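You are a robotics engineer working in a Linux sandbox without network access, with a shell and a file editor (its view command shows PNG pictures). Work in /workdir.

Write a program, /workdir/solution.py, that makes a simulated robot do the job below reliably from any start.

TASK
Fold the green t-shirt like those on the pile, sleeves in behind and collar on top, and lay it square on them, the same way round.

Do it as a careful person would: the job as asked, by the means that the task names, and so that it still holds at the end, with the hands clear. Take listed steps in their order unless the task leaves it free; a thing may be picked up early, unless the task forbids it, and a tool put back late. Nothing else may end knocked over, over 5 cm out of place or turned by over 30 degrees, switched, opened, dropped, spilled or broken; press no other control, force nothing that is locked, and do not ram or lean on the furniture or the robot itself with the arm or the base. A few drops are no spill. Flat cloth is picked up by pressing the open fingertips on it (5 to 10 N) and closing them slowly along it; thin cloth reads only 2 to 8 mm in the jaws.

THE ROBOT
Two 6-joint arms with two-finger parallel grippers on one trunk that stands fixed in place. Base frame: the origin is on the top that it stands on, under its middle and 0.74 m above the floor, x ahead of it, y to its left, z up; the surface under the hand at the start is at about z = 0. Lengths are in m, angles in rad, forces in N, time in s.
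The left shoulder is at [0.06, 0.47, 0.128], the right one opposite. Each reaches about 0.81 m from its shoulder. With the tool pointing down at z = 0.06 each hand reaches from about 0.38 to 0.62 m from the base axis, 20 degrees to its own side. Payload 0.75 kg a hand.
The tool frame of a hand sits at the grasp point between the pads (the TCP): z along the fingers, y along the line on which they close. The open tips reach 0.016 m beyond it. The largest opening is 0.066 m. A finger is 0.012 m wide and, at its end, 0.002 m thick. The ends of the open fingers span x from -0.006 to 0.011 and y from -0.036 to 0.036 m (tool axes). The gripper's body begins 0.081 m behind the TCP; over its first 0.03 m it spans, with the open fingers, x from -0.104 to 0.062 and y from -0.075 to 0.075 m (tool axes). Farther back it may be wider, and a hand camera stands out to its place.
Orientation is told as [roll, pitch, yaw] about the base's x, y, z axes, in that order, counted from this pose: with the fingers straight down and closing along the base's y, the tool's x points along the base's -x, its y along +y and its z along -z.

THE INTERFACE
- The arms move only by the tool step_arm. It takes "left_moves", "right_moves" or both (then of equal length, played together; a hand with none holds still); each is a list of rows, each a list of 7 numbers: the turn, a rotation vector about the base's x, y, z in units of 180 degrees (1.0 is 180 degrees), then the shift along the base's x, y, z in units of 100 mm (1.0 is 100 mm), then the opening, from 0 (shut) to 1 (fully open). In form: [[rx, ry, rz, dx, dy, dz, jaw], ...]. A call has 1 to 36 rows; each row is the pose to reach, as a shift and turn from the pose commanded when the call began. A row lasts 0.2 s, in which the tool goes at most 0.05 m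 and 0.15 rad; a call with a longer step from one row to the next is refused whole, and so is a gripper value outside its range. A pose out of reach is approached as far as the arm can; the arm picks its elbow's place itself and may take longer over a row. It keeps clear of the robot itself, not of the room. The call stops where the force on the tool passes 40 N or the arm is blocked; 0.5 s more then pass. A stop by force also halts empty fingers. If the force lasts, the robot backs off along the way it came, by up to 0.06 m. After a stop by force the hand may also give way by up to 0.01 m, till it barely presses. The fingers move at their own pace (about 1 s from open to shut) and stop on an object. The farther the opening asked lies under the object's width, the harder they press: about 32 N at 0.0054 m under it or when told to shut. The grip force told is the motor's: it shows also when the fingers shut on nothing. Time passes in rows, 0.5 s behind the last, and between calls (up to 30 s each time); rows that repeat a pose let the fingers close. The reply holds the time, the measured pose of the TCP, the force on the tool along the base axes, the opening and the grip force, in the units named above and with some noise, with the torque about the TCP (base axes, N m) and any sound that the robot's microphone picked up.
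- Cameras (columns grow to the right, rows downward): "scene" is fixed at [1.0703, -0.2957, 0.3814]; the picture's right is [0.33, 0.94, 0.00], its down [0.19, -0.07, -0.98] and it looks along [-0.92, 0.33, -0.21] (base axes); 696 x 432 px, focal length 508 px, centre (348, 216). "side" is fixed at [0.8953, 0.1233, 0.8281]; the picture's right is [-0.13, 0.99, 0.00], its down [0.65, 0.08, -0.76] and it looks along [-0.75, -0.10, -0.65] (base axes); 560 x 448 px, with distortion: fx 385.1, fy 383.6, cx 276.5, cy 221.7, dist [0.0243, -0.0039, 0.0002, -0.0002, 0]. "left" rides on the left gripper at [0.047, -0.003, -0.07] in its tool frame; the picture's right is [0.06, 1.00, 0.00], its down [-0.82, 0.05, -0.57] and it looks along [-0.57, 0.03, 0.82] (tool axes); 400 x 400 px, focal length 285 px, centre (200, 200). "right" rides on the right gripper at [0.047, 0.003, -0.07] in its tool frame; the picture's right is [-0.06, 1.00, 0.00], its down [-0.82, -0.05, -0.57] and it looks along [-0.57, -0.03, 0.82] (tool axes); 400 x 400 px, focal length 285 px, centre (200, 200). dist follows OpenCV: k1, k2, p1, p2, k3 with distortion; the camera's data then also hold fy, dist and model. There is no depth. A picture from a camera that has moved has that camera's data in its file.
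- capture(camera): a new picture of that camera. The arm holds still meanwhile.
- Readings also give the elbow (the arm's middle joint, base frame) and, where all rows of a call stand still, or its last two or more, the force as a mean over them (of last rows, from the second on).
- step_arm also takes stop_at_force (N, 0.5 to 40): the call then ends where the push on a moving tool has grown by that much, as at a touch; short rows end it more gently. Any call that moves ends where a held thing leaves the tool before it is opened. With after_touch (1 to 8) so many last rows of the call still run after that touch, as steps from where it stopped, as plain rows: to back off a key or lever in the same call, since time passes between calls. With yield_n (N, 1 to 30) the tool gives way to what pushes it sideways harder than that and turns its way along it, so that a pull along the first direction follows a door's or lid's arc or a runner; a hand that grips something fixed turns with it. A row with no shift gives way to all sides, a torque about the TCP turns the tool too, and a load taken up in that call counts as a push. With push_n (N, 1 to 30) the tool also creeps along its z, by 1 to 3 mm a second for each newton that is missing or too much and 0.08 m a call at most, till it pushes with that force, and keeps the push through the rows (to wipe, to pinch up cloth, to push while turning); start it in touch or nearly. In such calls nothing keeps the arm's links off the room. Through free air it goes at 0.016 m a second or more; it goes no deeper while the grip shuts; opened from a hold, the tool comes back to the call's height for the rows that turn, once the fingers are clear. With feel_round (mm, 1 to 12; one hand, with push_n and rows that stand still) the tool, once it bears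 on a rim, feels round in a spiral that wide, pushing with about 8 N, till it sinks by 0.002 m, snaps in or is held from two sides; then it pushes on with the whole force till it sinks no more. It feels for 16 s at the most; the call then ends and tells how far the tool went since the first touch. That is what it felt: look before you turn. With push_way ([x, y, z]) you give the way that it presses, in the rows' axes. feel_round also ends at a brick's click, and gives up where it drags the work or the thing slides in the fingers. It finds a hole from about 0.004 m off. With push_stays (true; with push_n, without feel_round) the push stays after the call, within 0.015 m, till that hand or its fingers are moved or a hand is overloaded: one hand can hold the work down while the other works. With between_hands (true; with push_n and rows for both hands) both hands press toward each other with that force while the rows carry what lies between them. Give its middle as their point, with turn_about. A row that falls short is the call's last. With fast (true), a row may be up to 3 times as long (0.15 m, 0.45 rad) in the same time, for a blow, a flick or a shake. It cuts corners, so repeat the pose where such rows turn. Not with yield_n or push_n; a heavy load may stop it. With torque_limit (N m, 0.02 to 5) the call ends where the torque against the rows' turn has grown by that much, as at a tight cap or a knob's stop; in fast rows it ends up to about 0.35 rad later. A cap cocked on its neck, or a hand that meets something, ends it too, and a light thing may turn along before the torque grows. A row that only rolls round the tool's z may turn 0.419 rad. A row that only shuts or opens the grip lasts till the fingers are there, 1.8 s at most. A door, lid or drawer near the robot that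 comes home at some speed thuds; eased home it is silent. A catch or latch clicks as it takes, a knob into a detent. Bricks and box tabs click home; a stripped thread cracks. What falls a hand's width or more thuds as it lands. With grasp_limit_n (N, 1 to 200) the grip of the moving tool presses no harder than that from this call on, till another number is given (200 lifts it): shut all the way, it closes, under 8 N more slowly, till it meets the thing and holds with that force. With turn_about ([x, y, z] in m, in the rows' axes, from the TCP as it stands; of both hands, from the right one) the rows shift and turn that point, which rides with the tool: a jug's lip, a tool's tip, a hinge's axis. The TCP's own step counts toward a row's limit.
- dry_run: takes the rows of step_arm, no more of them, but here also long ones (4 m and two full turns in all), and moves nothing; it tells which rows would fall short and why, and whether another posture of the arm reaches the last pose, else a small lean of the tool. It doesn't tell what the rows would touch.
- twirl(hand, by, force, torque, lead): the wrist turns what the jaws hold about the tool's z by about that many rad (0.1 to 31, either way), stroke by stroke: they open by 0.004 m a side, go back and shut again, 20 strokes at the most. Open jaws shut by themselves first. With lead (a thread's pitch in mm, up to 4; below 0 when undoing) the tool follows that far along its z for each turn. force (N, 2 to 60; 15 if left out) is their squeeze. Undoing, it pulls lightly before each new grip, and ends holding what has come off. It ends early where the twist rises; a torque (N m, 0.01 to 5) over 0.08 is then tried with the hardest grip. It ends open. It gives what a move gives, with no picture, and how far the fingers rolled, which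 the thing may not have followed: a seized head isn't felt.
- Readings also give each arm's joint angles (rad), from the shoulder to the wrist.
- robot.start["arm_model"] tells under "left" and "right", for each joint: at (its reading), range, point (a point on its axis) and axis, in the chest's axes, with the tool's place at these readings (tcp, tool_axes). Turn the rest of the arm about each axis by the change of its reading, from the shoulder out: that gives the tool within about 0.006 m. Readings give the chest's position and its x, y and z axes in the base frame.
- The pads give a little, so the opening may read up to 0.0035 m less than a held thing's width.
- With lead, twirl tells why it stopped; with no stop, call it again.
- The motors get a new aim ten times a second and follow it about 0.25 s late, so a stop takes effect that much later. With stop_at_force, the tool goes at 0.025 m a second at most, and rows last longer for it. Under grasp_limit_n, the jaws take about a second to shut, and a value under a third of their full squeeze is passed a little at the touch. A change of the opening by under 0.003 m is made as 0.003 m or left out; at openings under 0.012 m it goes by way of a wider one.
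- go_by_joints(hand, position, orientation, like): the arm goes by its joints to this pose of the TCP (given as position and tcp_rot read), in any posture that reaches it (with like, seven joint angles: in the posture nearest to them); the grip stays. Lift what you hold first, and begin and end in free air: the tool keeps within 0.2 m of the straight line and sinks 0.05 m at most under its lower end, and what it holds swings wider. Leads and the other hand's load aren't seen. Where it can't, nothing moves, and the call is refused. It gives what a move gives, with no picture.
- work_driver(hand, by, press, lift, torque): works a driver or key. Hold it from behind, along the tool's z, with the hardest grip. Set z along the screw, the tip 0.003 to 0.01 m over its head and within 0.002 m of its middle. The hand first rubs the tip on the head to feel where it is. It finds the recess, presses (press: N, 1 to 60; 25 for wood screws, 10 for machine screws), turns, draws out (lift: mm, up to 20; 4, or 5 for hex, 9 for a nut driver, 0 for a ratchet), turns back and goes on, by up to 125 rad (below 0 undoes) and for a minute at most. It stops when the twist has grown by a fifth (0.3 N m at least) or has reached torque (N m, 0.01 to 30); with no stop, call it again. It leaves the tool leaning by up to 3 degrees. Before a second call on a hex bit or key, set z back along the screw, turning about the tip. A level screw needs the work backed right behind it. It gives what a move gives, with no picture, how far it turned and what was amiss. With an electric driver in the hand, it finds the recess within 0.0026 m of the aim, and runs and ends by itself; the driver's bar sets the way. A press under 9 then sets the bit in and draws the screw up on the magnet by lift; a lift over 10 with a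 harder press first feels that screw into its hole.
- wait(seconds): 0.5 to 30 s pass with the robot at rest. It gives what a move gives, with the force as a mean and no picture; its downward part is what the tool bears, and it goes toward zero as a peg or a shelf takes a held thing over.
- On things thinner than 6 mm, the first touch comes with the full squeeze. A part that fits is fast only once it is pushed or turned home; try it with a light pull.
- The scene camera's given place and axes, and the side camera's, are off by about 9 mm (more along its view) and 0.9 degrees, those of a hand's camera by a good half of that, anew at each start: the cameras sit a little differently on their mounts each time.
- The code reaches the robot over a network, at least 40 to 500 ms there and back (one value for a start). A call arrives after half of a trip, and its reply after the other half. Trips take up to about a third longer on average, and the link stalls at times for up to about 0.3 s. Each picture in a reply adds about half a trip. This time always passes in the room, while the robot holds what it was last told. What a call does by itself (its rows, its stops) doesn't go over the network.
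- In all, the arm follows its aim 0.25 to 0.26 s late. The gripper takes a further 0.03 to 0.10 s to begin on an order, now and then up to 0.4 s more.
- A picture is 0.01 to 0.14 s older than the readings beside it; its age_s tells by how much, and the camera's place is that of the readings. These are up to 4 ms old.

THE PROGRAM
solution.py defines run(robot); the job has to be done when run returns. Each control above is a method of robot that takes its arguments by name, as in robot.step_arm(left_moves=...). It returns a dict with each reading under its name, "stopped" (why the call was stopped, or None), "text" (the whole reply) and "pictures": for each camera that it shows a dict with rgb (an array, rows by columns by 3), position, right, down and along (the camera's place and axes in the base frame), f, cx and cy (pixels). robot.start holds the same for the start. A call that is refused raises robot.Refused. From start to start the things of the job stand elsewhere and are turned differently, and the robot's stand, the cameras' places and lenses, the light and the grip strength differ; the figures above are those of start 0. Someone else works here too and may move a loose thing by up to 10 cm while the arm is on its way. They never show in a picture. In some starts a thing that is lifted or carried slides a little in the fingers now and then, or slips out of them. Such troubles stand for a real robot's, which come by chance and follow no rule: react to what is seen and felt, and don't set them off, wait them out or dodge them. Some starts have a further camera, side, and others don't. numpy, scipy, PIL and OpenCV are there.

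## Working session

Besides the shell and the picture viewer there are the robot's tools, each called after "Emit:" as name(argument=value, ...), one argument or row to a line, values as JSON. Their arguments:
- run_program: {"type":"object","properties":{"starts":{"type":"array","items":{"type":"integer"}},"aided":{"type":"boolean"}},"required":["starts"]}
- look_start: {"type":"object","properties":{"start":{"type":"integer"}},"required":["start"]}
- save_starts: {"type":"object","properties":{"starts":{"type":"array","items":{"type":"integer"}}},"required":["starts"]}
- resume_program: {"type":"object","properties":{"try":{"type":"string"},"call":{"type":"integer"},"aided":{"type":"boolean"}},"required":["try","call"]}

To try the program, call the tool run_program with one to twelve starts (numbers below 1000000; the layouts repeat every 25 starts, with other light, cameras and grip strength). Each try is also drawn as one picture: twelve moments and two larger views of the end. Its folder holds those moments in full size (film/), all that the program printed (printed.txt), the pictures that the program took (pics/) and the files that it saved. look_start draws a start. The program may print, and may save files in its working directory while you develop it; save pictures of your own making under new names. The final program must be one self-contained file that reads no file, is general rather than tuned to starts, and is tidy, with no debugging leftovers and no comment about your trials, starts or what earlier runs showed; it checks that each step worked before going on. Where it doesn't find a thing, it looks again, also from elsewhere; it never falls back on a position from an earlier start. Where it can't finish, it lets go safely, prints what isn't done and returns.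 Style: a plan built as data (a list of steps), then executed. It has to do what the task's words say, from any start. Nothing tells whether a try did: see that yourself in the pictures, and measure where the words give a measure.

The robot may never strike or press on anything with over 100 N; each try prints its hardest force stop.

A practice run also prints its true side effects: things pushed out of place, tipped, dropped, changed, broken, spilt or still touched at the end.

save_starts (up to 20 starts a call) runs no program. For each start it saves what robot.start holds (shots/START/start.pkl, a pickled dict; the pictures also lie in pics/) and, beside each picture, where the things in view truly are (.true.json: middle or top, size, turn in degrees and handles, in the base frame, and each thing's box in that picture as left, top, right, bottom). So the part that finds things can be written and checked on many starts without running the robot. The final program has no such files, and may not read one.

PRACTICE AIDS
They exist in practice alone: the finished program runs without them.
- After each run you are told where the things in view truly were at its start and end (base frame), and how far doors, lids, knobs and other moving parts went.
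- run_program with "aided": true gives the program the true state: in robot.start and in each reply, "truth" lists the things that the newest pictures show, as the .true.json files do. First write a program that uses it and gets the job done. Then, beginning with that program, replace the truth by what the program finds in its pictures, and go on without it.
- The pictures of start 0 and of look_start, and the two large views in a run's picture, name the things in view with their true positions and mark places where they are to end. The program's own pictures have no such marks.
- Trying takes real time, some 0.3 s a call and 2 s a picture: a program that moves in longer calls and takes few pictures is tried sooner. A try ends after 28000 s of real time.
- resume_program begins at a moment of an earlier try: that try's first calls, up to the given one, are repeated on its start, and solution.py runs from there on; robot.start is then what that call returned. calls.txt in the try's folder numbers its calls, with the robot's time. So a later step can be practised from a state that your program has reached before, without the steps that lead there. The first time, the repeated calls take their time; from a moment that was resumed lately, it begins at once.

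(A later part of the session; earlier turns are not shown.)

```bash
cd /workdir; cat src/g_pile.py src/h_unfold.py
```

```text
# ---------------------------------------------------------- sliding the pile
# Only one arm reaches the pile where it stands, and it takes two to lay a folded shirt on it. So the pile is
# pushed between the arms and back again. Its place is a vector: x, y and the heading of its collar end.

PUSH_LEANS = (0.15, 0.05, 0.3, -0.05, 0.45, 0.6, 0.75, -0.15)
PUSH_LENGTHS = (0.03, 0.06, 0.1, 0.14, 0.17, 0.2, 0.23, 0.28, 0.34, 0.42)
PUSH_BENDS = (0.0, -0.8, 0.8, -1.8, 1.8, -2.8, 2.8)
PUSH_HEIGHT, PUSH_RISE, SLANT, SPIN_ARM, RUN_UP = 0.01, 0.017, 0.12, 0.112, 0.03
POLE = np.zeros(2)
FIXTURES = np.array([centre + radius * towards(a) for a in np.arange(0, 6.28, 0.2) for centre, radius in
                     ((POLE, 0.06), (SHOULDER["left"][:2], 0.115), (SHOULDER["right"][:2], 0.115))])


def see_pile(rig, near, stacked):
    """The pile's place, from a look at where it is expected and, if need be, at the rest of the table."""
    look = dict(z=PILE_HEIGHT + 0.014, colours=(GREEN, ORANGE)) if stacked else dict(
        z=PILE_HEIGHT - 0.004, colours=(ORANGE,))
    for spot in [near[:2], *np.array(SEARCH_SPOTS)]:
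        for height in (0.47, 0.53):
            pile = Footprint([overlook(rig, nearer_hand(spot), spot, height)], **look)
            if pile_place(pile) is not None:
                return pile
            if not pile.found:
                break
            spot = pile.centre
    raise Trouble("cannot see the pile")


def push_for(start, goal):
    """How two fingertips slide the pile along the arc from start to goal: the face's inward heading and the spot
    on it, in the pile's axes, and what the push costs; None if the pile would not follow."""
    spin, dx, dy = wrap(goal[2] - start[2]), goal[0] - start[0], goal[1] - start[1]
    length, way = math.hypot(dx, dy), math.atan2(dy, dx) - start[2] - spin / 2
    face = round(way / (math.pi / 2)) % 4
    slant = wrap(way - face * math.pi / 2)
    depth, half = PILE_HALF[face % 2], PILE_HALF[1 - face % 2]
    offset = -(SPIN_ARM ** 2 * spin / max(length, 1e-6) + depth * math.sin(slant)) / math.cos(slant)
    if abs(slant) > SLANT or abs(spin) > length / 0.3 or abs(offset) > (0.012 if face == 2 else half - 0.055):
        return None
    inward = face * math.pi / 2
    cost = 0.25 + length * (1 + 1.5 * abs(slant)) + 0.3 * abs(spin)
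    return inward, np.array([-depth, offset]) @ axes_2d(inward), cost


def arc_places(start, goal, count):
    spin = wrap(goal[2] - start[2])
    chords = [share * np.sinc(share * spin / (2 * math.pi)) / np.sinc(spin / (2 * math.pi))
              * (goal[:2] - start[:2]) @ axes_2d((share - 1) * spin / 2) for share in np.linspace(0, 1, count)]
    return [np.r_[start[:2] + chord, start[2] + share * spin] for chord, share in zip(chords, np.linspace(0, 1, count))]


def clearance(place, obstacles):
    return (np.abs(within(place, obstacles)) - PILE_HALF).max(1).min()


def push_track(start, goal, obstacles):
    """The hand, the poses (with a run-up) and the last direction of that push; None if it is blocked or out of reach."""
    inward, spot, _ = push_for(start, goal)
    places = arc_places(start, goal, 3 + int(norm(goal[:2] - start[:2]) / 0.05))
    if min(clearance(place, obstacles) for place in places) < min(0.01, clearance(start, obstacles) - 0.002):
        return None
    places.insert(0, start)
    ways = [towards(place[2] + inward) for place in places]
    tips = [place[:2] + spot @ axes_2d(place[2]) for place in places]
    tips[0] = tips[0] - RUN_UP * ways[0]
    if np.linalg.norm(obstacles - tips[0], axis=1).min() < 0.05 or min(norm(tip - POLE) for tip in tips) < 0.16:
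        return None
    for lean, hand in itertools.product(PUSH_LEANS, sorted(HANDS, key=lambda h: norm(tips[0] - SHOULDER[h][:2]))):
        yaw = nearest_yaw(heading(ways[0]), outward(hand, (tips[0] + tips[-1]) / 2))
        if lean > 0.35 and towards(yaw) @ ways[0] < 0 or max(norm(tip - SHOULDER[hand][:2]) for tip in tips) > 0.73:
            continue
        height, ahead = PUSH_HEIGHT + PUSH_RISE * max(0.0, lean), min(0.002, 0.04 * lean - 0.008)
        poses = [fingertips(at(tip + ahead * way, height), lean * way, yaw + wrap(heading(way) - heading(ways[0])),
                            MAX_GAP) for tip, way in zip(tips, ways)]
        if all(reachable(hand, pose) for pose in [changed(poses[0], z=0.07)] + poses):
            return hand, poses, ways[-1]
    return None


def offset_of(place, goal):
    return np.abs(np.r_[place[:2] - goal[:2], wrap(place[2] - goal[2])])


def first_push(start, goal, slack, obstacles):
    """Where the first push leads on the cheapest route found to well within `slack` of the goal."""
    ends = [goal + 0.55 * slack * corner for corner in itertools.product((0, -1, 1), repeat=3)]
    queue, visited, order = [(0.0, 0, 0.0, [start])], set(), itertools.count(1)
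    while queue and len(visited) < 2500:
        _, _, cost, route = heapq.heappop(queue)
        place = route[-1]
        cell, arrived = tuple(np.round(place / (0.02, 0.02, 0.12))), np.all(offset_of(place, goal) < 0.6 * slack)
        if cell in visited and not arrived or len(route) > 1 and not push_track(*route[-2:], obstacles):
            continue
        if arrived:
            return route[1]
        visited.add(cell)
        squares = [np.r_[place[:2] + length * towards(place[2] + (face * math.pi + bend * length) / 2),
                         place[2] + bend * length]
                   for face, length, bend in itertools.product(range(4), PUSH_LENGTHS, PUSH_BENDS)]
        for number, stop in enumerate(ends + squares):
            push, left = push_for(place, stop), offset_of(stop, goal)
            if push:
                to_come = 2.5 * norm(left[:2]) + 0.4 * left[2] + 0.3 * (number >= len(ends))
                heapq.heappush(queue, (cost + push[-1] + to_come, next(order), cost + push[-1], route + [stop]))
    raise Trouble("found no way to slide the pile")


def shove(rig, hand, poses, way):
    """One push; where the fingers are held up on the way, it just ends there."""
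    park(rig, other(hand))
    rise(rig, [hand], 0.19)
    rig.move({hand: [changed(poses[0], z=0.21), changed(poses[0], z=0.055)]}, (QUICK, STEADY))
    rig.move({hand: poses[:1]}, SLOW)
    rig.play(rig.rows({hand: poses[1:]}, 0.02), loaded=True)
    clear = changed(rig.aim[hand], rig.aim[hand][:2] - RUN_UP * way, rig.aim[hand][Z] + 0.01)
    rig.move({hand: [clear, changed(clear, z=0.19)]})


def slide_pile(job, goal, slack, obstacles=FIXTURES):
    """Push the pile until it is seen within `slack` of the goal."""
    for _ in range(12):
        if np.all(offset_of(job.pile, goal) < slack):
            return
        stop = first_push(job.pile, goal, slack, obstacles)
        job.pile_moved = True
        shove(job.rig, *push_track(job.pile, stop, obstacles))
        job.pile = pile_place(see_pile(job.rig, stop, job.stacked))
    raise Trouble("the pile does not go where it is pushed")


def send_pile_home(job, obstacles=FIXTURES):
    """Slide the pile to where it stood, erring away from the arm's base."""
    goal = job.pile_home.copy()
    while clearance(goal, FIXTURES) < 0.016:
        goal[:2] += 0.002 * unit(goal[:2] - SHOULDER[nearer_hand(goal)][:2])
    slide_pile(job, goal, np.array([0.018, 0.018, 0.2]), obstacles)
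    job.pile_moved = False


# ----------------------------------------------------- laying the shirt flat

ALONG_X, ALONG_Y = np.eye(2)
HEM_HOLD, HEM_MISFIT, ROUNDS = 0.275, 0.11, 16
FRONT, UNKNOWN, BACK = 1, 0, -1
TRAIL_VIEW = ((0.22, 0.18, 0.45), (0.32, 0.0), 0.0)
# Tracks of both hands. For shaking: x and height. For laying: distance from where the hem is to end, and height.
SHAKE_OUT = [(0.5, 0.52), (0.38, 0.42)] * 2 + [(0.62, 0.44)] * 2 + [(0.46, 0.3), (0.32, 0.16), (0.22, 0.035)]
TURN_OVER = [(0.05, 0.48)] * 2 + [(0.2, 0.33), (0.34, 0.2), (0.44, 0.3)]
LAY_DOWN = [(0.46, 0.48)] * 3 + [(0.29, 0.32), (0.14, 0.16), (0.04, 0.035), (0.0, 0.025)]

# A way to lay the shirt down: from the right hand to the left, the hem's middle, up the body, room to lay it in.
Lay = namedtuple("Lay", "line hem up room")


def hoist_and_drag(rig, hand):
    """Shake the shirt from one hand and draw it over the table, so that its lowest point trails; returns the way."""
    start, end = np.array([0.175, -0.07 * SIDE[hand]]), np.array([0.495, 0.165 * SIDE[hand]])
    top, dip, middle, low = (upright(at(xy, z), rig.aim[hand][YAW]) for xy, z in (
        (start, 0.58), (start, 0.36), (0.6 * start + 0.4 * end, 0.5), (end, 0.18)))
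    rig.move({hand: [changed(rig.aim[hand], z=0.15), top, dip, top, dip, top, top, middle, low]},
             [STEADY, BRISK] + [QUICK] * 4 + [STEADY] * 3)
    return unit(end - start)


def spread(job):
    """Stretch the shirt between both hands, shake it out and lay it down toward the robot."""
    bar, middle = Bar(job.rig, ALONG_Y), np.array([0.38, job.lay.hem[1]])
    bar.width = min(bar.width, 0.42)
    bar.hoist(middle, 0.5)
    while bar.width < 0.54 and bar.tension() < 4.5:
        bar.width += 0.025
        bar.go([(middle, 0.5)], STEADY)
    bar.width = bar.taut_width() - 0.005
    bar.go([(np.array([x, middle[1]]), z) for x, z in SHAKE_OUT], [QUICK] * 4 + [BRISK] * 2 + [0.045] * 3)


def spread_by_ends(job, shirt, hoists):
    """Hang the shirt from its lowest point so many times, which finds two ends of it; then spread it by them."""
    rig = job.rig
    reach = np.linalg.norm(shirt.outline - shirt.centre, axis=1)
    point, inward = shirt.tip(reach - 3 * np.maximum(0, 0.17 - shirt.outline[:, 0]))
    for count in range(1, hoists + 3):
        depth = 0.035 if count == 1 and hoists > 1 else 0.018  # a heap's outline looks wider than it is
        hand, pose = best_pinch(point + depth * inward, inward, 0.048)
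        pinch(rig, {hand: pose})
        way, free = hoist_and_drag(rig, hand), other(hand)
        rig.move({free: [view_pose(free, *TRAIL_VIEW)] * 2}, QUICK)
        trail = Footprint([rig.look(free)])
        if not trail.found:
            raise Trouble("lost sight of the shirt")
        point, inward = trail.tip(-trail.outline @ way)
        pose = pinch_pose(free, point + 0.018 * inward, inward, 0.045)[1]
        if count >= hoists and pose is not None and norm(point - rig.aim[hand][:2]) > 0.22:
            pinch(rig, {free: pose})
            return spread(job)
        release(rig)
    raise Trouble("found no two ends of the shirt")


def spread_again(job, shirt):
    """Spread the shirt by what hung lowest the last time and the point farthest from that."""
    lowest = shirt.tip(shirt.outline[:, 0])
    tips = [lowest, shirt.tip(np.linalg.norm(shirt.outline - lowest[0], axis=1))]
    options = [(math.inf, None)]
    for pair in (tips, tips[::-1]):
        span = pair[0][0] - pair[1][0]
        spin = wrap(heading(ALONG_Y) - heading(span))
        costs, poses = zip(*(pinch_pose(hand, point + 0.018 * inward, inward, 0.045, to_turn=spin)
                             for hand, (point, inward) in zip(HANDS, pair)))
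        if span[1] > -0.05 and norm(span) > 0.22:
            options.append((sum(costs) + abs(spin), poses))
    poses = min(options, key=lambda option: option[0])[1]
    if poses is None:
        raise Trouble("the ends of the shirt are out of reach")
    pinch(job.rig, dict(zip(HANDS, poses)))
    spread(job)


def hem_hold(job, corners, up, face):
    """The best way to take the hem's corners: the poses, the lay, and whether that turns the shirt over.
    Where the lane would get the shirt face up it is laid sideways, so that the hands can change corners."""
    options = [(math.inf, None, None, None)]
    for pair, lay in itertools.product((corners, corners[::-1]), (job.lay, job.sideways)):
        span = pair[0] - pair[1]
        spin = wrap(heading(lay.line) - heading(span))
        flips = bool(towards(heading(up) + spin) @ lay.up < 0)
        ways = [unit(up - SIDE[hand] * unit(span)) for hand in HANDS]
        costs, poses = zip(*(pinch_pose(hand, corner + 0.016 * way, way, 0.04, 0.0, spin + flips * mirror_twist(way, span))
                             for hand, corner, way in zip(HANDS, pair, ways)))
        detour = 4 if lay is job.sideways else 8 * (face == (BACK if flips else FRONT))
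        if span[1] > -0.08 and abs(spin) < 2.3:
            options.append((sum(costs) + 0.5 * abs(spin) + detour, dict(zip(HANDS, poses)), lay, flips))
    return min(options, key=lambda option: option[0])[1:]


def lay_by_hem(rig, poses, lay, flips):
    """Let the shirt hang from the corners of its hem, and lay it down collar first."""
    pinch(rig, poses)
    hem_line = poses["left"][:2] - poses["right"][:2]
    bar = Bar(rig, lay.line, [flips * mirror_twist(jaw_line(poses[hand]), hem_line) for hand in HANDS])
    bar.width = HEM_HOLD
    track = LAY_DOWN if flips or lay.room < LAY_DOWN[0][0] else TURN_OVER + LAY_DOWN
    stops = [(lay.hem + min(distance, lay.room) * lay.up, z) for distance, z in track]
    bar.hoist(lay.hem + min(0.25, lay.room) * lay.up, 0.48)
    bar.go(stops, [BRISK] + [STEADY] * (len(stops) - 1))
    let_go(rig, {hand: 0.03 * SIDE[hand] * lay.line - 0.015 * lay.up for hand in HANDS}, 0.04)


def lies_ready(layout, lay):
    off = np.abs(within(np.r_[lay.hem, heading(lay.up)], layout.hem))
    return layout.up @ lay.up > 0.97 and np.all(off < 0.045) and layout.length > SHIRT_LENGTH - 0.035


def lay_flat(job):
    """Work the shirt open until it lies flat and face down in the lane between the arms."""
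    rig, last, face, bad_lays = job.rig, None, UNKNOWN, 0
    for _ in range(ROUNDS):
        job.check_time()
        shirt = see_shirt(rig)
        corners, up, misfit = shirt.hem()
        layout = layout_from_hem(shirt, corners, up)
        is_flat = misfit < HEM_MISFIT and layout.is_open()
        if last is not job.sideways:
            face = FRONT if shirt.emblem_area > (0.0004 if is_flat else 0.0015) else BACK if is_flat else UNKNOWN
        if last is job.lay:
            if face == BACK and lies_ready(layout, last):
                job.layout = layout
                return
            bad_lays += 0 if face == FRONT and is_flat else 1 if layout.length > 0.33 else 3
        poses, lay, flips = hem_hold(job, corners, up, face)
        try:
            if poses and misfit < HEM_MISFIT * (1.5 if isinstance(last, Lay) else 1.0) and bad_lays < 3:
                lay_by_hem(rig, poses, lay, flips)
                last, face = lay, -face if flips else face
            elif last == "spread":
                spread_again(job, shirt)
            else:
                hoists, last, bad_lays = 1 if shirt.area > 0.06 else 2, "spread", 0
                spread_by_ends(job, shirt, hoists)
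        except Trouble:
            last = None
        release(rig)
    raise Trouble("could not get the shirt to lie flat")
```

```bash
cd /workdir; cat src/i_fold.py src/j_plan.py
```

```text
# ------------------------------------------------------- folding and stacking

SIDES = (1, -1)
SIDE_CREASE, CUFF_HOLD, PILE_GAP = 0.089, np.array([-0.105, 0.222]), 0.032
# Ways over a crease, as shares of the way and of the height; for the half fold also the fingers' lean and roll.
SIDE_ARC = ((0.12, 0.45), (0.35, 0.92), (0.55, 1.0), (0.8, 0.65), (1.0, 0.0))
HALF_ARC = ((0.05, 0.25, 0.55, 0.5), (0.15, 0.55, 0.8, 1.2), (0.3, 0.85, 0.8, 1.9), (0.5, 1.0, 0.8, 2.3),
            (0.75, 0.72, 0.7, 2.6), (0.93, 0.3, 0.55, 2.8), (1.0, 0.02, 0.5, 2.8))
# Drawing the folded shirt onto the pile: share of the way, height and lean of the fingers.
ONTO_PILE = ((0.0, 0.06, 0.5), (0.1, 0.1, 0.7), (0.45, 0.13, 0.75), (0.8, 0.11, 0.7), (1.0, 0.06, 0.58))
ALONG_PILE = ((0.0, 0.07, 0.5), (1.0, 0.06, 0.55))
VARIANT = [0, 0]


def look_again(job):
    """The shirt as it lies now, in the axes that it had when flat."""
    job.layout = Layout(see_shirt(job.rig), job.layout.collar, job.layout.hem)
    return job.layout


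def sleeve_tip(layout, side):
    return layout.shirt.tip(side * layout.v + 0.35 * layout.u - (layout.u < -0.2))


def sleeve_is_out(layout, side):
    return layout.edge(side, CUFF_TIP[0], 0.05) > 0.225 and layout.top(0.1 * side) > -0.03


def pull_sleeves(rig, layout):
    """Take the outermost point on either side and draw it some way toward where the cuff belongs."""
    poses, shifts = {}, {}
    for side in SIDES:
        hand, (tip, inward) = layout.hand(side), sleeve_tip(layout, side)
        poses[hand] = pinch_pose(hand, tip + 0.015 * inward, inward, 0.04)[1]
        shift = layout.point(*CUFF_HOLD * (1, side)) - tip - 0.015 * inward
        shifts[hand] = unit(shift) * min(norm(shift), 0.04)
    pinch(rig, poses)
    bar, starts = Bar(rig, unit(layout.across * layout.across[1])), dict(rig.aim)
    for share in np.linspace(0, 1, 4):
        rig.move({h: [changed(starts[h], starts[h][:2] + share * shifts[h], 0.05)] for h in HANDS}, GENTLE, loaded=True)
        if bar.tension() > 5:
            break
    rig.move({hand: [changed(rig.aim[hand], z=0.025)] for hand in HANDS}, GENTLE, loaded=True)
    let_go(rig, {hand: 0.025 * SIDE[hand] * bar.line for hand in HANDS}, 0.04)


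def draw_sleeves_out(job):
    for _ in range(3):
        if all(sleeve_is_out(job.layout, side) for side in SIDES):
            break
        pull_sleeves(job.rig, job.layout)
        shirt = see_shirt(job.rig)
        job.layout = layout_from_hem(shirt, *shirt.hem()[:2])
    job.demand(job.layout.is_open() and job.layout.up @ job.lay.up > 0.95, "the shirt no longer lies flat", 0)
    job.demand(all(job.layout.edge(side, CUFF_TIP[0], 0.07) > 0.2 for side in SIDES), "a sleeve is tucked away", 3)


def fold_over(job, side, spot, closing, drift=0.0):
    """Pinch the cloth at this spot and lay it down as its mirror image about the crease on this side."""
    rig, layout, hand = job.rig, job.layout, job.layout.hand(side)
    beyond = side * within(layout.place, spot)[1] - SIDE_CREASE
    pinch(rig, {hand: pinch_pose(hand, spot, closing, 0.04, to_turn=mirror_twist(closing, layout.up))[1]})
    start = rig.aim[hand]
    tip = at(spot - 2 * beyond * side * layout.across + drift * layout.up, 0.012)
    yaw = start[YAW] + mirror_twist(jaw_line(start), layout.up)
    goal = fingertips(tip, fitted(hand, fingertips(tip, (0.0, 0.0), yaw))[LEAN], yaw)
    track = [start + share * (goal - start) for share, _ in SIDE_ARC]
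    rig.move({hand: [changed(pose, z=pose[Z] + height * (0.7 * beyond + 0.01))
                     for pose, (_, height) in zip(track, SIDE_ARC)]}, 0.03, loaded=True)
    let_go(rig, {hand: -0.025 * side * layout.across})
    look_again(job)


def fold_sleeve(job, side):
    layout = job.layout
    tip, inward = sleeve_tip(layout, side)
    if VARIANT[0]:
        along = unit(0.88 * layout.up + 0.47 * side * layout.across)
        tip, _ = layout.shirt.tip(-np.linalg.norm(layout.shirt.outline - (tip - 0.035 * along), axis=1))
        fold_over(job, side, tip + 0.013 * side * left_of(along) * -1, along)
    else:
        fold_over(job, side, tip + 0.015 * inward, inward)


def fold_hem_corner(job, side):
    layout = job.layout
    corner, _ = layout.shirt.tip(side * layout.v - layout.u)
    if VARIANT[0]:
        fold_over(job, side, corner + 0.022 * layout.up - 0.012 * side * layout.across, layout.up, -0.005)
    else:
        diagonal = unit(layout.up - side * layout.across)
        fold_over(job, side, corner + 0.017 * diagonal, diagonal, -0.008)


def fold_side(job, side):
    """Fold one side of the body in over the back, with its sleeve."""
    for part in (fold_sleeve, fold_hem_corner)[::-1 if VARIANT[1] else 1]:
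        part(job, side)
    for _ in range(3):
        layout = job.layout
        widest = np.argmax(side * layout.v)
        if side * layout.v[widest] < PILE_HALF[1] + 0.016:
            return
        u = np.clip(layout.u[widest], 0.025 - layout.length, -0.04)
        fold_over(job, side, layout.point(u, side * (layout.edge(side, u) - 0.01)), layout.up)
    job.demand((side * job.layout.v).max() < PILE_HALF[1] + 0.025, "a side of the shirt will not stay folded in", 2)


def side_grip(hand, tip, up, lean, roll=0.0, gap=0.0):
    """Fingertips that lean toward the other hand and close across the shirt; the roll turns the held edge over."""
    across = left_of(up) * np.sign(up[0])
    rolled = roll if up[0] > 0 else math.pi - roll
    return fingertips(tip, -SIDE[hand] * lean * across, heading(across) - math.pi / 2 - SIDE[hand] * rolled, gap)


def let_go_sideways(rig, up):
    let_go(rig, {hand: 0.035 * SIDE[hand] * np.sign(up[0]) * left_of(up) for hand in HANDS}, 0.025)
    rise(rig, HANDS, 0.17)


def fold_in_half(job):
    """Carry the shoulders over onto the hem, so that the collar comes to lie on top."""
    rig, layout, up = job.rig, job.layout, job.layout.up
    crease = layout.u.max() - max(0.218, np.ptp(layout.u) / 2 + 0.006)
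    spots, spans = {}, {}
    for side in SIDES:
        hand, (corner, _) = layout.hand(side), layout.shirt.tip(layout.u + 1.5 * side * layout.v)
        spots[hand] = corner - 0.012 * up - 0.008 * side * layout.across
        spans[hand] = within(layout.place, spots[hand])[0] - crease
    pinch(rig, {hand: side_grip(hand, at(spots[hand], 0.004), up, 0.25, gap=0.04) for hand in HANDS})
    rig.move({h: [side_grip(h, at(spots[h] - 2 * share * spans[h] * up, 0.02 + 0.85 * height * spans[h]), up, lean, roll)
                  for share, height, lean, roll in HALF_ARC] for h in HANDS}, [STEADY] * 4 + [0.03] * 3, loaded=True)
    let_go_sideways(rig, up)
    job.parcel = see_shirt(rig, 0.015)
    _, half, excess = job.parcel.box(heading(-up))
    job.demand(np.all(np.abs(half - PILE_HALF) < 0.0125) and excess < 0.015, "the folded shirt is not neat", 2)
    job.demand(job.parcel.emblem_area > 0.001, "the shirt's front is not on top", 0)


def fetch_pile(job):
    """Slide the pile up to the folded edge of the shirt."""
    place, half, _ = job.parcel.box(heading(-job.lay.up))
    if not job.pile_moved:
        job.pile = job.pile_home = pile_place(see_pile(job.rig, job.pile, False))
    goal = np.r_[place[:2] - (half[0] + PILE_GAP + PILE_HALF[0]) * towards(place[2]), place[2]]
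    slide_pile(job, goal, np.array([0.018, 0.022, 0.11]), np.vstack([FIXTURES, job.parcel.outline[::6]]))


def draw_parcel(job, level, track, short):
    """Take the folded shirt by both corners of its folded edge and draw it to where the pile is."""
    rig, (place, half, _) = job.rig, job.parcel.box(job.pile[2])
    u, v = within(place, job.parcel.outline).T
    near_fold, spots, goals = np.abs(u + half[0] - 0.025) < 0.008, {}, {}
    for hand in HANDS:
        side = SIDE[hand] * np.sign(math.cos(place[2]))
        hold = np.array([0.018 - half[0], side * ((side * v[near_fold]).max() - 0.012)])
        spots[hand] = place[:2] + hold @ axes_2d(place[2])
        goals[hand] = job.pile[:2] + (hold + (short, 0.0)) @ axes_2d(job.pile[2])

    def grip(hand, share, z, lean, gap=0.0):
        up = -towards(place[2] + share * wrap(job.pile[2] - place[2]))
        return side_grip(hand, at(spots[hand] + share * (goals[hand] - spots[hand]), z), up, lean,
                         0.0 if up[0] > 0 else math.pi, gap)

    pinch(rig, {hand: grip(hand, 0.0, level + 0.005, 0.25, 0.045) for hand in HANDS})
    rig.move({hand: [grip(hand, *stop) for stop in track] for hand in HANDS}, 0.02, loaded=True)
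    let_go_sideways(rig, -towards(job.pile[2]))


def see_stack(job):
    """Look at the shirt on the pile; returns how far its edges lie from the pile's at the most."""
    views = [overlook(job.rig, hand, job.pile[:2]) for hand in HANDS]
    job.parcel = Footprint(views, PILE_HEIGHT + 0.014)
    if not job.parcel.found:
        raise Trouble("cannot see the shirt on the pile")
    place, half, _ = job.parcel.box(job.pile[2])
    corners = place[:2] + (np.array(list(itertools.product(SIDES, SIDES))) * half) @ axes_2d(place[2])
    return np.abs(np.abs(within(job.pile, corners)) - PILE_HALF).max()


def stack(job):
    job.parcel = see_shirt(job.rig, 0.015)
    draw_parcel(job, 0.0, ONTO_PILE, 0.004)
    job.stacked = True
    for _ in range(2):
        off = see_stack(job)
        if off < 0.016:
            return
        draw_parcel(job, PILE_HEIGHT, ALONG_PILE, 0.0)
    job.demand(see_stack(job) < 0.025, "the shirt does not lie square on the pile", 2)


# ------------------------------------------------------------------- the job

TIME_LIMIT, MAX_SETBACKS = 2400.0, 8


class OutOfTime(Exception):
    """The job has taken too long."""


class Job:
    """What the steps know and hand on to each other."""

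    def __init__(self, robot):
        self.rig, self.setbacks, self.views = Rig(robot), 0, []
        self.pile = self.pile_home = self.lay = self.sideways = self.layout = self.parcel = None
        self.pile_moved = self.stacked = False

    def check_time(self):
        if self.rig.reading["t"] > TIME_LIMIT:
            raise OutOfTime

    def demand(self, holds, complaint, patience):
        """Insist on something; a matter of neatness only up to so many setbacks (0: always)."""
        if not holds and not 0 < patience <= self.setbacks:
            raise Trouble(complaint)


def calibrate_arms(job):
    job.views += tour(job.rig)
    error, matches = calibrate(job.views)
    job.demand(matches > 60, "too little to be seen for calibrating the arms", 1)
    job.rig.set_error(error)
    for view in job.views:
        view.correct(error[view.hand])


def find_pile(job):
    """Find the pile, and choose from it where and which way round the shirt is to be laid out."""
    pile = Footprint(job.views, PILE_HEIGHT - 0.004, (ORANGE,))
    if pile_place(pile) is None:
        pile = see_pile(job.rig, pile.centre if pile.found else np.array(SEARCH_SPOTS[0]), False)
    job.pile = job.pile_home = pile_place(pile)
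    side = np.sign(job.pile[1])
    room = np.abs(pile.outline[pile.outline[:, 0] < 0.45, 1]).min(initial=1.0)
    lane = side * np.clip(room - 0.31, -0.04, 0.02)
    hem, up = (0.145, ALONG_X) if math.cos(job.pile[2]) < 0 else (0.59, -ALONG_X)
    job.lay = Lay(ALONG_Y, np.array([hem, lane]), up, LAY_DOWN[0][0])
    job.sideways = Lay(-side * ALONG_X, np.array([0.32, 0.05 * side]), -side * ALONG_Y, 0.2)


def clear_lane(job):
    """Before another try at folding: the shirt comes off the pile, and the pile goes back to its place."""
    if not job.pile_moved:
        return
    rig, shirt = job.rig, see_shirt(job.rig, 0.03)
    if job.stacked or clearance(job.pile, shirt.outline) < 0.01:
        away = np.array([0.33, -0.25 * np.sign(job.pile_home[1])])
        point, inward = shirt.tip(-np.linalg.norm(shirt.outline - away, axis=1))
        spot = point + 0.02 * inward
        hand, pose = best_pinch(spot, inward, 0.045, PILE_HEIGHT * (clearance(job.pile, spot[None]) < 0))
        pinch(rig, {hand: pose})
        rig.move({hand: [upright(at(xy, z), pose[YAW]) for xy, z in ((spot, 0.5), (away, 0.55), (away, 0.15))]})
        release(rig)
        shirt, job.stacked = see_shirt(rig), False
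    job.pile = pile_place(see_pile(rig, job.pile, False))
    send_pile_home(job, np.vstack([FIXTURES, shirt.outline[::6]]))


def return_pile(job):
    job.pile = pile_place(see_pile(job.rig, job.pile, True))
    send_pile_home(job)


def clear_hands(job):
    park(job.rig, *HANDS)


Step = namedtuple("Step", "task action back_to")
PLAN = [
    Step("calibrate the arms", calibrate_arms, calibrate_arms),
    Step("find the pile", find_pile, find_pile),
    Step("clear the space between the arms", clear_lane, clear_lane),
    Step("lay the shirt flat, face down", lay_flat, clear_lane),
    Step("draw the sleeves out", draw_sleeves_out, clear_lane),
    Step("fold one side and its sleeve in", lambda job: fold_side(job, 1), clear_lane),
    Step("fold the other side and its sleeve in", lambda job: fold_side(job, -1), clear_lane),
    Step("fold the shirt in half, collar on top", fold_in_half, clear_lane),
    Step("slide the pile up to the shirt", fetch_pile, fetch_pile),
    Step("lay the shirt on the pile", stack, clear_lane),
    Step("slide the pile back to its place", return_pile, return_pile),
    Step("take the hands clear", clear_hands, clear_hands),
]


def execute(job):
    """Work through the plan; returns the steps that are left undone."""
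    index = 0
    while index < len(PLAN) and job.setbacks <= MAX_SETBACKS:
        step = PLAN[index]
        try:
            job.check_time()
            step.action(job)
            index += 1
        except OutOfTime:
            break
        except (Trouble, job.rig.robot.Refused) as trouble:
            print(f"setback in '{step.task}': {trouble}")
            job.setbacks += 1
            release(job.rig)
            if isinstance(trouble, Miss) and job.layout is not None:
                look_again(job)
            else:
                index = [earlier.action for earlier in PLAN].index(step.back_to)
    return PLAN[index:]


def run(robot):
    job = Job(robot)
    for step in execute(job):
        print("not done:", step.task)
```

```bash
cd /workdir; cat dev/r6.py dev/t17.py dev/harness.py dev/e8.py dev/c1.py dev/mk.sh
```

```text
def shot(): SPY.capture(camera='scene')
def bar_pose(bar,hand,middle,z,lean):
    p=bar.pose(hand,middle,z); p[LEAN]=lean-SIDE[hand]*bar.inward*bar.line; return p
def bar_go(bar,stops,pace): bar.rig.move({h:[bar_pose(bar,h,*s) for s in stops] for h in HANDS},pace,True)
def pair(rig,spots,gap,least):
    poses={}
    for h in HANDS:
        out=unit(spots[h]-spots[other(h)]); yaw=outward(h,spots[h])+wrap(heading(out)-outward(h,spots[h]))
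        poses[h]=next(p for p in (fingertips(at(spots[h],0.004),-k*out,yaw,gap) for k in sorted(np.arange(-0.8,0.9,0.05),key=lambda k:abs(k-least))) if reachable(h,p))
    pinch(rig,poses)
def half(rig,l,goal,P):
    cu=-P['top']; spots={l.hand(s):l.point(cu,s*(l.edge(s,cu)-0.013)) for s in (1,-1)}; print(spots)
    pair(rig,spots,0.04,0.0); shot()
    bar=Bar(rig,ALONG_Y); bar.inward=0.0; bar.width+=P['taut']; m=-towards(goal[2]); o=np.zeros(2)
    bar_go(bar,[(bar.middle,0.08,o),(goal[:2]-0.14*m,0.3,o),(goal[:2]-0.14*m,0.24,o)],STEADY); shot()
    bar_go(bar,[(goal[:2]-0.02*m,0.125,-0.1*m),(goal[:2]+0.075*m,0.04,-0.4*m),(goal[:2]+0.115*m,0.025,-0.4*m)],STEADY); shot()
    let_go(rig,{h:0.035*m for h in HANDS},0.035)
def sides(rig,f,up,centre,level,P):
    u,v=axes_2d(heading(up))@f.outline.T; ac=left_of(up)
    fold=np.percentile(u,3); low=np.abs(u-fold-0.02)<0.008; mid=(v[low].max()+v[low].min())/2
    collar=f.collar(up,fold*up+mid*ac); l=Layout(f,collar,fold*up+mid*ac); print('HALF',l.length,l.collar,l.hem,v[low].max()-v[low].min())
    d=ALONG_Y; sv=np.sign(l.across[1]); vv=sv*P['crease']; bottom=l.u[np.abs(l.v-vv)<0.003].min()
    ends=sorted([l.point(l.top(vv)-0.028,vv),l.point(bottom+0.014,vv)],key=lambda p:-p[0]); spots=dict(zip(HANDS,ends)); print(spots)
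    pair(rig,spots,P['gap'],0.1); shot()
    bar=Bar(rig,ALONG_X); bar.inward=0.1; bar.width+=P['taut']; o=np.zeros(2)
    bar_go(bar,[(bar.middle,0.08,o),(centre+0.06*d,level+0.38,o)],STEADY); shot()
    bar_go(bar,[(centre+0.06*d,level+0.35,o),(centre-0.07*d,level+P['zrev']+0.01,o),(centre-0.105*d,level+P['zrev'],o)],STEADY); shot()
    bar_go(bar,[(centre-0.0*d,level+0.125,o-0.1*d)],GENTLE); shot()
    bar_go(bar,[(centre+0.085*d,level+0.045,-0.3*d),(centre+0.11*d,level+0.035,-0.3*d)],GENTLE); shot()
    let_go(rig,{h:0.035*d for h in HANDS},0.035)
def run(robot):
    spy=Spy(robot); rig=Rig(spy); rig.set_error({h:np.array(e) for h,e in ERRS[ST].items()})
    try:
        f=Footprint([rig.look(h) for h in HANDS]); l=layout_from_hem(f,*f.hem()[:2]); print('L',l.length,l.collar,l.hem)
        P=dict(crease=0.092,taut=0.012,zrev=0.2,top=0.21,gap=0.05)
        up=ALONG_X*np.sign(l.up[0])
        TAG[0]='half'; half(rig,l,np.r_[0.31,-0.03,heading(up)],P); f=see_shirt(rig,0.01); tru()
        TAG[0]='sides'; sides(rig,f,up,np.array([0.31,-0.02]),0.0,P); f=see_shirt(rig,0.015); tru(); shot(); print('PARCEL',f.box(heading(up)))
    except Exception:
        import traceback; print('CRASH',traceback.format_exc())
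    finally: print(_time.ctime()); dump(error=rig.error,skip=0)
exec(open('/workdir/dev/lib.py').read())
S={h:SHOULDER[h][:2] for h in HANDS}
TH=np.arange(0,1.45,0.02)
def need(h,xy,z):
    r=norm(xy-S[h]); ok=np.hypot(r-0.2*np.sin(TH),z+0.2*np.cos(TH)-0.128)<0.596
    return (TH[ok.argmax()] if ok.any() else 9),(xy-S[h])/r
def air(h,xy,z): return max(0,need(h,xy,z)[0]-0.75)**2*3+5*(norm(xy)<0.15)
def rel(h,xy,z,m):
    l,o=need(h,xy,z); return 3*max(0,l*(o@m)+0.05*(l>0))**2+2*max(0,l-0.4)**2+5*(norm(xy)<0.16)
KS=np.array(sorted(np.arange(-0.5,0.9,0.05),key=abs))
def pin(h,xy,inw):
    w=xy-0.216*np.sin(KS)[:,None]*inw; ok=np.hypot(np.linalg.norm(w-S[h],axis=1),0.216*np.cos(KS)-0.124)<0.59
    return KS[ok] if ok.any() else None
def pinch_cost(sp):
    ks=[pin(h,sp[h],unit(sp[other(h)]-sp[h])) for h in HANDS]
    if ks[0] is None or ks[1] is None: return 9
    a,b=np.meshgrid(*ks); c=np.where(a+b>0.39,np.maximum(0,abs(a)-0.25)**2+np.maximum(0,abs(b)-0.25)**2,9)
    return 6*c.min()+5*(min(norm(p) for p in sp.values())<0.16)
def ends(c,up,collar_hand): return {collar_hand:c+0.075*up,other(collar_hand):c-0.09*up}
def cross(e):
    a=wrap(heading(e['left']-e['right'])-math.pi/2); return 20*max(0,abs(a)-1.62)**2
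def lay_cost(p,ch,side):
    up=towards(p[2]); d=side*left_of(up); e=ends(p[:2],up,ch)
    return cross(e)+sum(air(h,e[h]+0.05*d,0.41)+air(h,e[h]-0.105*d,0.245)+rel(h,e[h]+0.105*d,0.075,d) for h in HANDS)
def half_cost(s,flat_up):
    up=towards(s[2]); ac=left_of(up); k=flat_up  # left hand holds v>0 if the flat collar is far
    e={'left':s[:2]+k*0.14*ac,'right':s[:2]-k*0.14*ac}
    return cross(e)+sum(air(h,e[h]+0.13*up,0.25)+rel(h,e[h]-0.115*up,0.03,-up) for h in HANDS)
OUT=np.array([(0.11,0.05),(0.09,0.15),(0.01,0.25),(-0.065,0.21),(-0.11,0.155),(-0.11,0.07),(-0.11,0),(0.11,0)]); OUT=np.vstack([OUT,(OUT+np.roll(OUT,1,0))[:6]/2]); OUT=np.vstack([OUT,OUT*[1,-1]])
shirts=[np.array([x,y,a]) for x in np.arange(0.22,0.52,0.03) for y in np.arange(-0.27,0.1,0.03) for a in np.radians(np.arange(0,360,15))]
outl=np.array([s[:2]+OUT@axes_2d(s[2]) for s in shirts]); okp=np.linalg.norm(outl,axis=2).min(1)>0.07
HC={k:np.array([half_cost(s,k) for s in shirts]) for k in (1,-1)}
PC={}
for ch in HANDS:
    for side in (1,-1):
        PC[ch,side]=np.array([(lambda e:cross(e)+pinch_cost(e))(ends(s[:2]+side*0.095*left_of(towards(s[2])),towards(s[2]),ch)) for s in shirts])
homes={'A':(0.307,0.483,181),'A2':(0.407,0.483,181),'B':(0.293,0.383,-1),'B2':(0.343,0.433,-1),'C':(0.559,0.407,136),'D':(0.549,0.417,-46)}
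for name,(x,y,a) in homes.items():
    h0=np.array([x,y,math.radians(a)]); face=1 if math.cos(h0[2])<0 else 3
    for k in (1,-1):
        res=[]
        for L in np.arange(0.15,0.5,0.025):
            for b in np.arange(-2.5,2.6,0.5):
                p=np.r_[h0[:2]+L*np.sinc(b*L/2/math.pi)*towards(h0[2]+(face*math.pi+b*L)/2),h0[2]+b*L]
                if clearance(p,FIXTURES)<0.01: continue
                cl=(np.abs((outl-p[:2])@axes_2d(p[2]).T)-PILE_HALF).max(2).min(1)
                far=np.linalg.norm(np.array(shirts)[:,:2]-p[:2],axis=1)>0.2
                for ch in HANDS:
                    for side in (1,-1):
                        lc=lay_cost(p,ch,side)
                        if lc>3: continue
                        t=HC[k]+PC[ch,side]+lc+9*((cl<0.03)|~okp|~far)+0.02*abs(b)+0.1*L; i=t.argmin()
                        res.append((t[i],lc,HC[k][i],PC[ch,side][i],p,ch,side,shirts[i]))
        res.sort(key=lambda r:r[0])
        for r in res[:2]: print(name,'flat collar','far' if k>0 else 'near',np.array(r[:4]).round(2),'pile',r[4][:2],round(math.degrees(r[4][2])),r[5],r[6],'shirt',r[7][:2],round(math.degrees(r[7][2])))

import time as _time, pickle as _pickle, builtins as _b, os as _os
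np.set_printoptions(precision=3,suppress=True,linewidth=220)
_LOG=open('log.txt','w'); _W0=_time.time(); REC=[]
ST=int(re.findall(r'start(\d+)',_os.getcwd())[0]) if '_start' in _os.getcwd() else 0
def print(*a):
    _LOG.write(' '.join(str(x) for x in a)+'\n'); _LOG.flush()
class Spy:
    def __init__(s,robot):
        global SPY
        SPY=s; s._r=robot; s.start=robot.start; s.Refused=robot.Refused; s.n=0; s.rig=None; s.truth=robot.start.get('truth')
    def __getattr__(s,name):
        def call(**k):
            res=getattr(s._r,name)(**k); s.n+=1
            if res.get('truth'): s.truth=res['truth']
            e={a:b for a,b in res.items() if a not in('text','pictures')}; e.update(call=name,n=s.n,args={a:b for a,b in k.items() if 'moves' not in a}); REC.append(e)
            if name!='capture':
                hs=[h for h in HANDS if h+'_moves' in k]
                print(f"  #{s.n} [{_time.time()-_W0:.0f}s t={res.get('t')}] rows={len(k[hs[0]+'_moves']) if hs else ''} {e['args']}",*[f"| {h[0]} {res[h+'_position']} F{res[h+'_force']} gap {res[h+'_finger_gap']}" for h in hs])
                extra=[l[:150] for l in res.get('text','').split('\n') if l and not l.startswith(('t:','left_','right_','chest','stops so far','left joints','right joints'))]
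                if extra: print('      TEXT',extra)
            return res
        return call
    def shirt(s):
        t=[x for x in (s.truth or []) if 'green' in x['name']]
        return t[0] if t else None
def tru():
    t=SPY.shirt()
    if t: print('   TRUTH',t['own_corners'],t['neck'],t['lies_open'],t['top_z'])
def slabs(): print('   SLABS',[(x['centre'],x.get('yaw')) for x in SPY.truth or [] if 'folded' in x['name']])
VIEWS=[]; TAG=['']
_look=Rig.look
def _spy_look(self,hand):
    v=_look(self,hand); VIEWS.append(dict(n=self.robot.n,hand=hand,joints=v.joints,rgb=v.rgb,focal=v.focal,centre=v.centre,mount=v.mount,mount_axes=v.mount_axes,error=self.error[hand].copy(),truth=self.robot.truth,tag=TAG[0])); return v
Rig.look=_spy_look
_play=Rig.play
def _spy_play(self,rows,loaded=False,**o):
    r=_play(self,rows,loaded,**o)
    if r: print('      ENDED',r)
    REC[-1]['aim']={h:rows[h][-1] for h in rows}; REC[-1]['where']={h:self.where(h) for h in HANDS}
    print('       off(mm)',*[f"{h[0]} {((self.where(h)-rows[h][-1])[:3]*1000).round(0)} aim {rows[h][-1]}" for h in rows])
    return r
Rig.play=_spy_play
def dump(**k): _pickle.dump(dict(rec=REC,views=VIEWS,**k),open('log.pkl','wb'))
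def traced(name,after=None,tag=True):
    f=globals()[name]
    def g(*a,**k):
        print('>>',name,*[x for x in a if isinstance(x,(np.ndarray,float,int,str)) and np.size(x)<8])
        if tag: TAG[0]=name
        try: r=f(*a,**k)
        except Trouble as e:
            print('!!',name,repr(e)); raise
        if after: after(r,*a)
        return r
    globals()[name]=g
_run=run
def _lay(l): return f"L {l.length:.3f} up {heading(l.up):.2f} hem {l.hem} reach {[round(l.edge(s,-0.1,0.07),3) for s in (1,-1)]} top {[round(l.top(0.1*s),3) for s in (1,-1)]} vmax {l.v.max():.3f} {l.v.min():.3f} open {l.is_open()}"
_see=see_shirt
def see_shirt(rig,z=0.006):
    f=_see(rig,z); c,up,m=f.hem(); print(f'SHIRT #{SPY.n} t={rig.reading["t"]} area {f.area:.3f} bee {f.emblem_area:.4f} misfit {m:.3f}',_lay(layout_from_hem(f,c,up))); tru(); return f
for n_ in 'spread_by_ends spread_again pull_sleeves fold_sleeve fold_hem_corner fold_side fold_in_half fetch_pile draw_parcel return_pile clear_lane'.split(): traced(n_)
traced('lay_by_hem',lambda r,rig,poses,lay,flips: print('HEMLAY',lay,flips))
traced('fold_over',lambda r,job,*a: print('FOLDED',_lay(job.layout)),tag=False)
traced('shove',lambda r,rig,hand,poses,way: print('PUSH',hand,'lean %.2f'%(poses[0][LEAN]@way),poses[0][:2],poses[-1][:2]))
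def _sp(r,rig,near,st): p=pile_place(r); print('SEEN',p,'miss',p[:2]-near[:2]); slabs()
traced('see_pile',_sp)
def _ss(r,job): print('STACK off',r,'box',job.parcel.box(job.pile[2]),'pile',job.pile); tru(); slabs()
traced('see_stack',_ss)
for k_,s_ in enumerate(PLAN):
    if getattr(s_.action,'__name__','') in globals(): PLAN[k_]=s_._replace(action=globals()[s_.action.__name__],back_to=globals()[s_.back_to.__name__])
    else: PLAN[k_]=s_._replace(back_to=globals()[s_.back_to.__name__])
_demand=Job.demand
def demand(self,holds,complaint,patience):
    if not holds: print('DEMAND failed:',complaint,self.parcel and self.parcel.box(heading(-self.lay.up)))
    if GATES(complaint): _demand(self,holds,complaint,patience)
Job.demand=demand
_init=Job.__init__
def init(self,robot):
    global JOB
    _init(self,robot); JOB=self
Job.__init__=init
import traceback as _tb
def run(robot):
    configure()
    try: _run(Spy(robot))
    except Exception: print('CRASH',_tb.format_exc())
    finally:
        print('END',JOB.rig.reading['t'],_time.time()-_W0); tru(); slabs(); dump(error=JOB.rig.error,skip=28)
def GATES(c): return c.startswith('the shirt no longer')
def configure():
    global TIME_LIMIT,MAX_SETBACKS
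    TIME_LIMIT,MAX_SETBACKS=700,3
    VARIANT[:]=[ST//25%2,ST//50%2]; print('VARIANT',VARIANT)
#!/bin/bash
cd /workdir && cat src/[a-y]_*.py dev/harness.py "$@" > solution.py && python -c "import ast;ast.parse(open('solution.py').read())" && python -m pyflakes solution.py 2>/dev/null | grep -v "unused\|redefin" ; date
```

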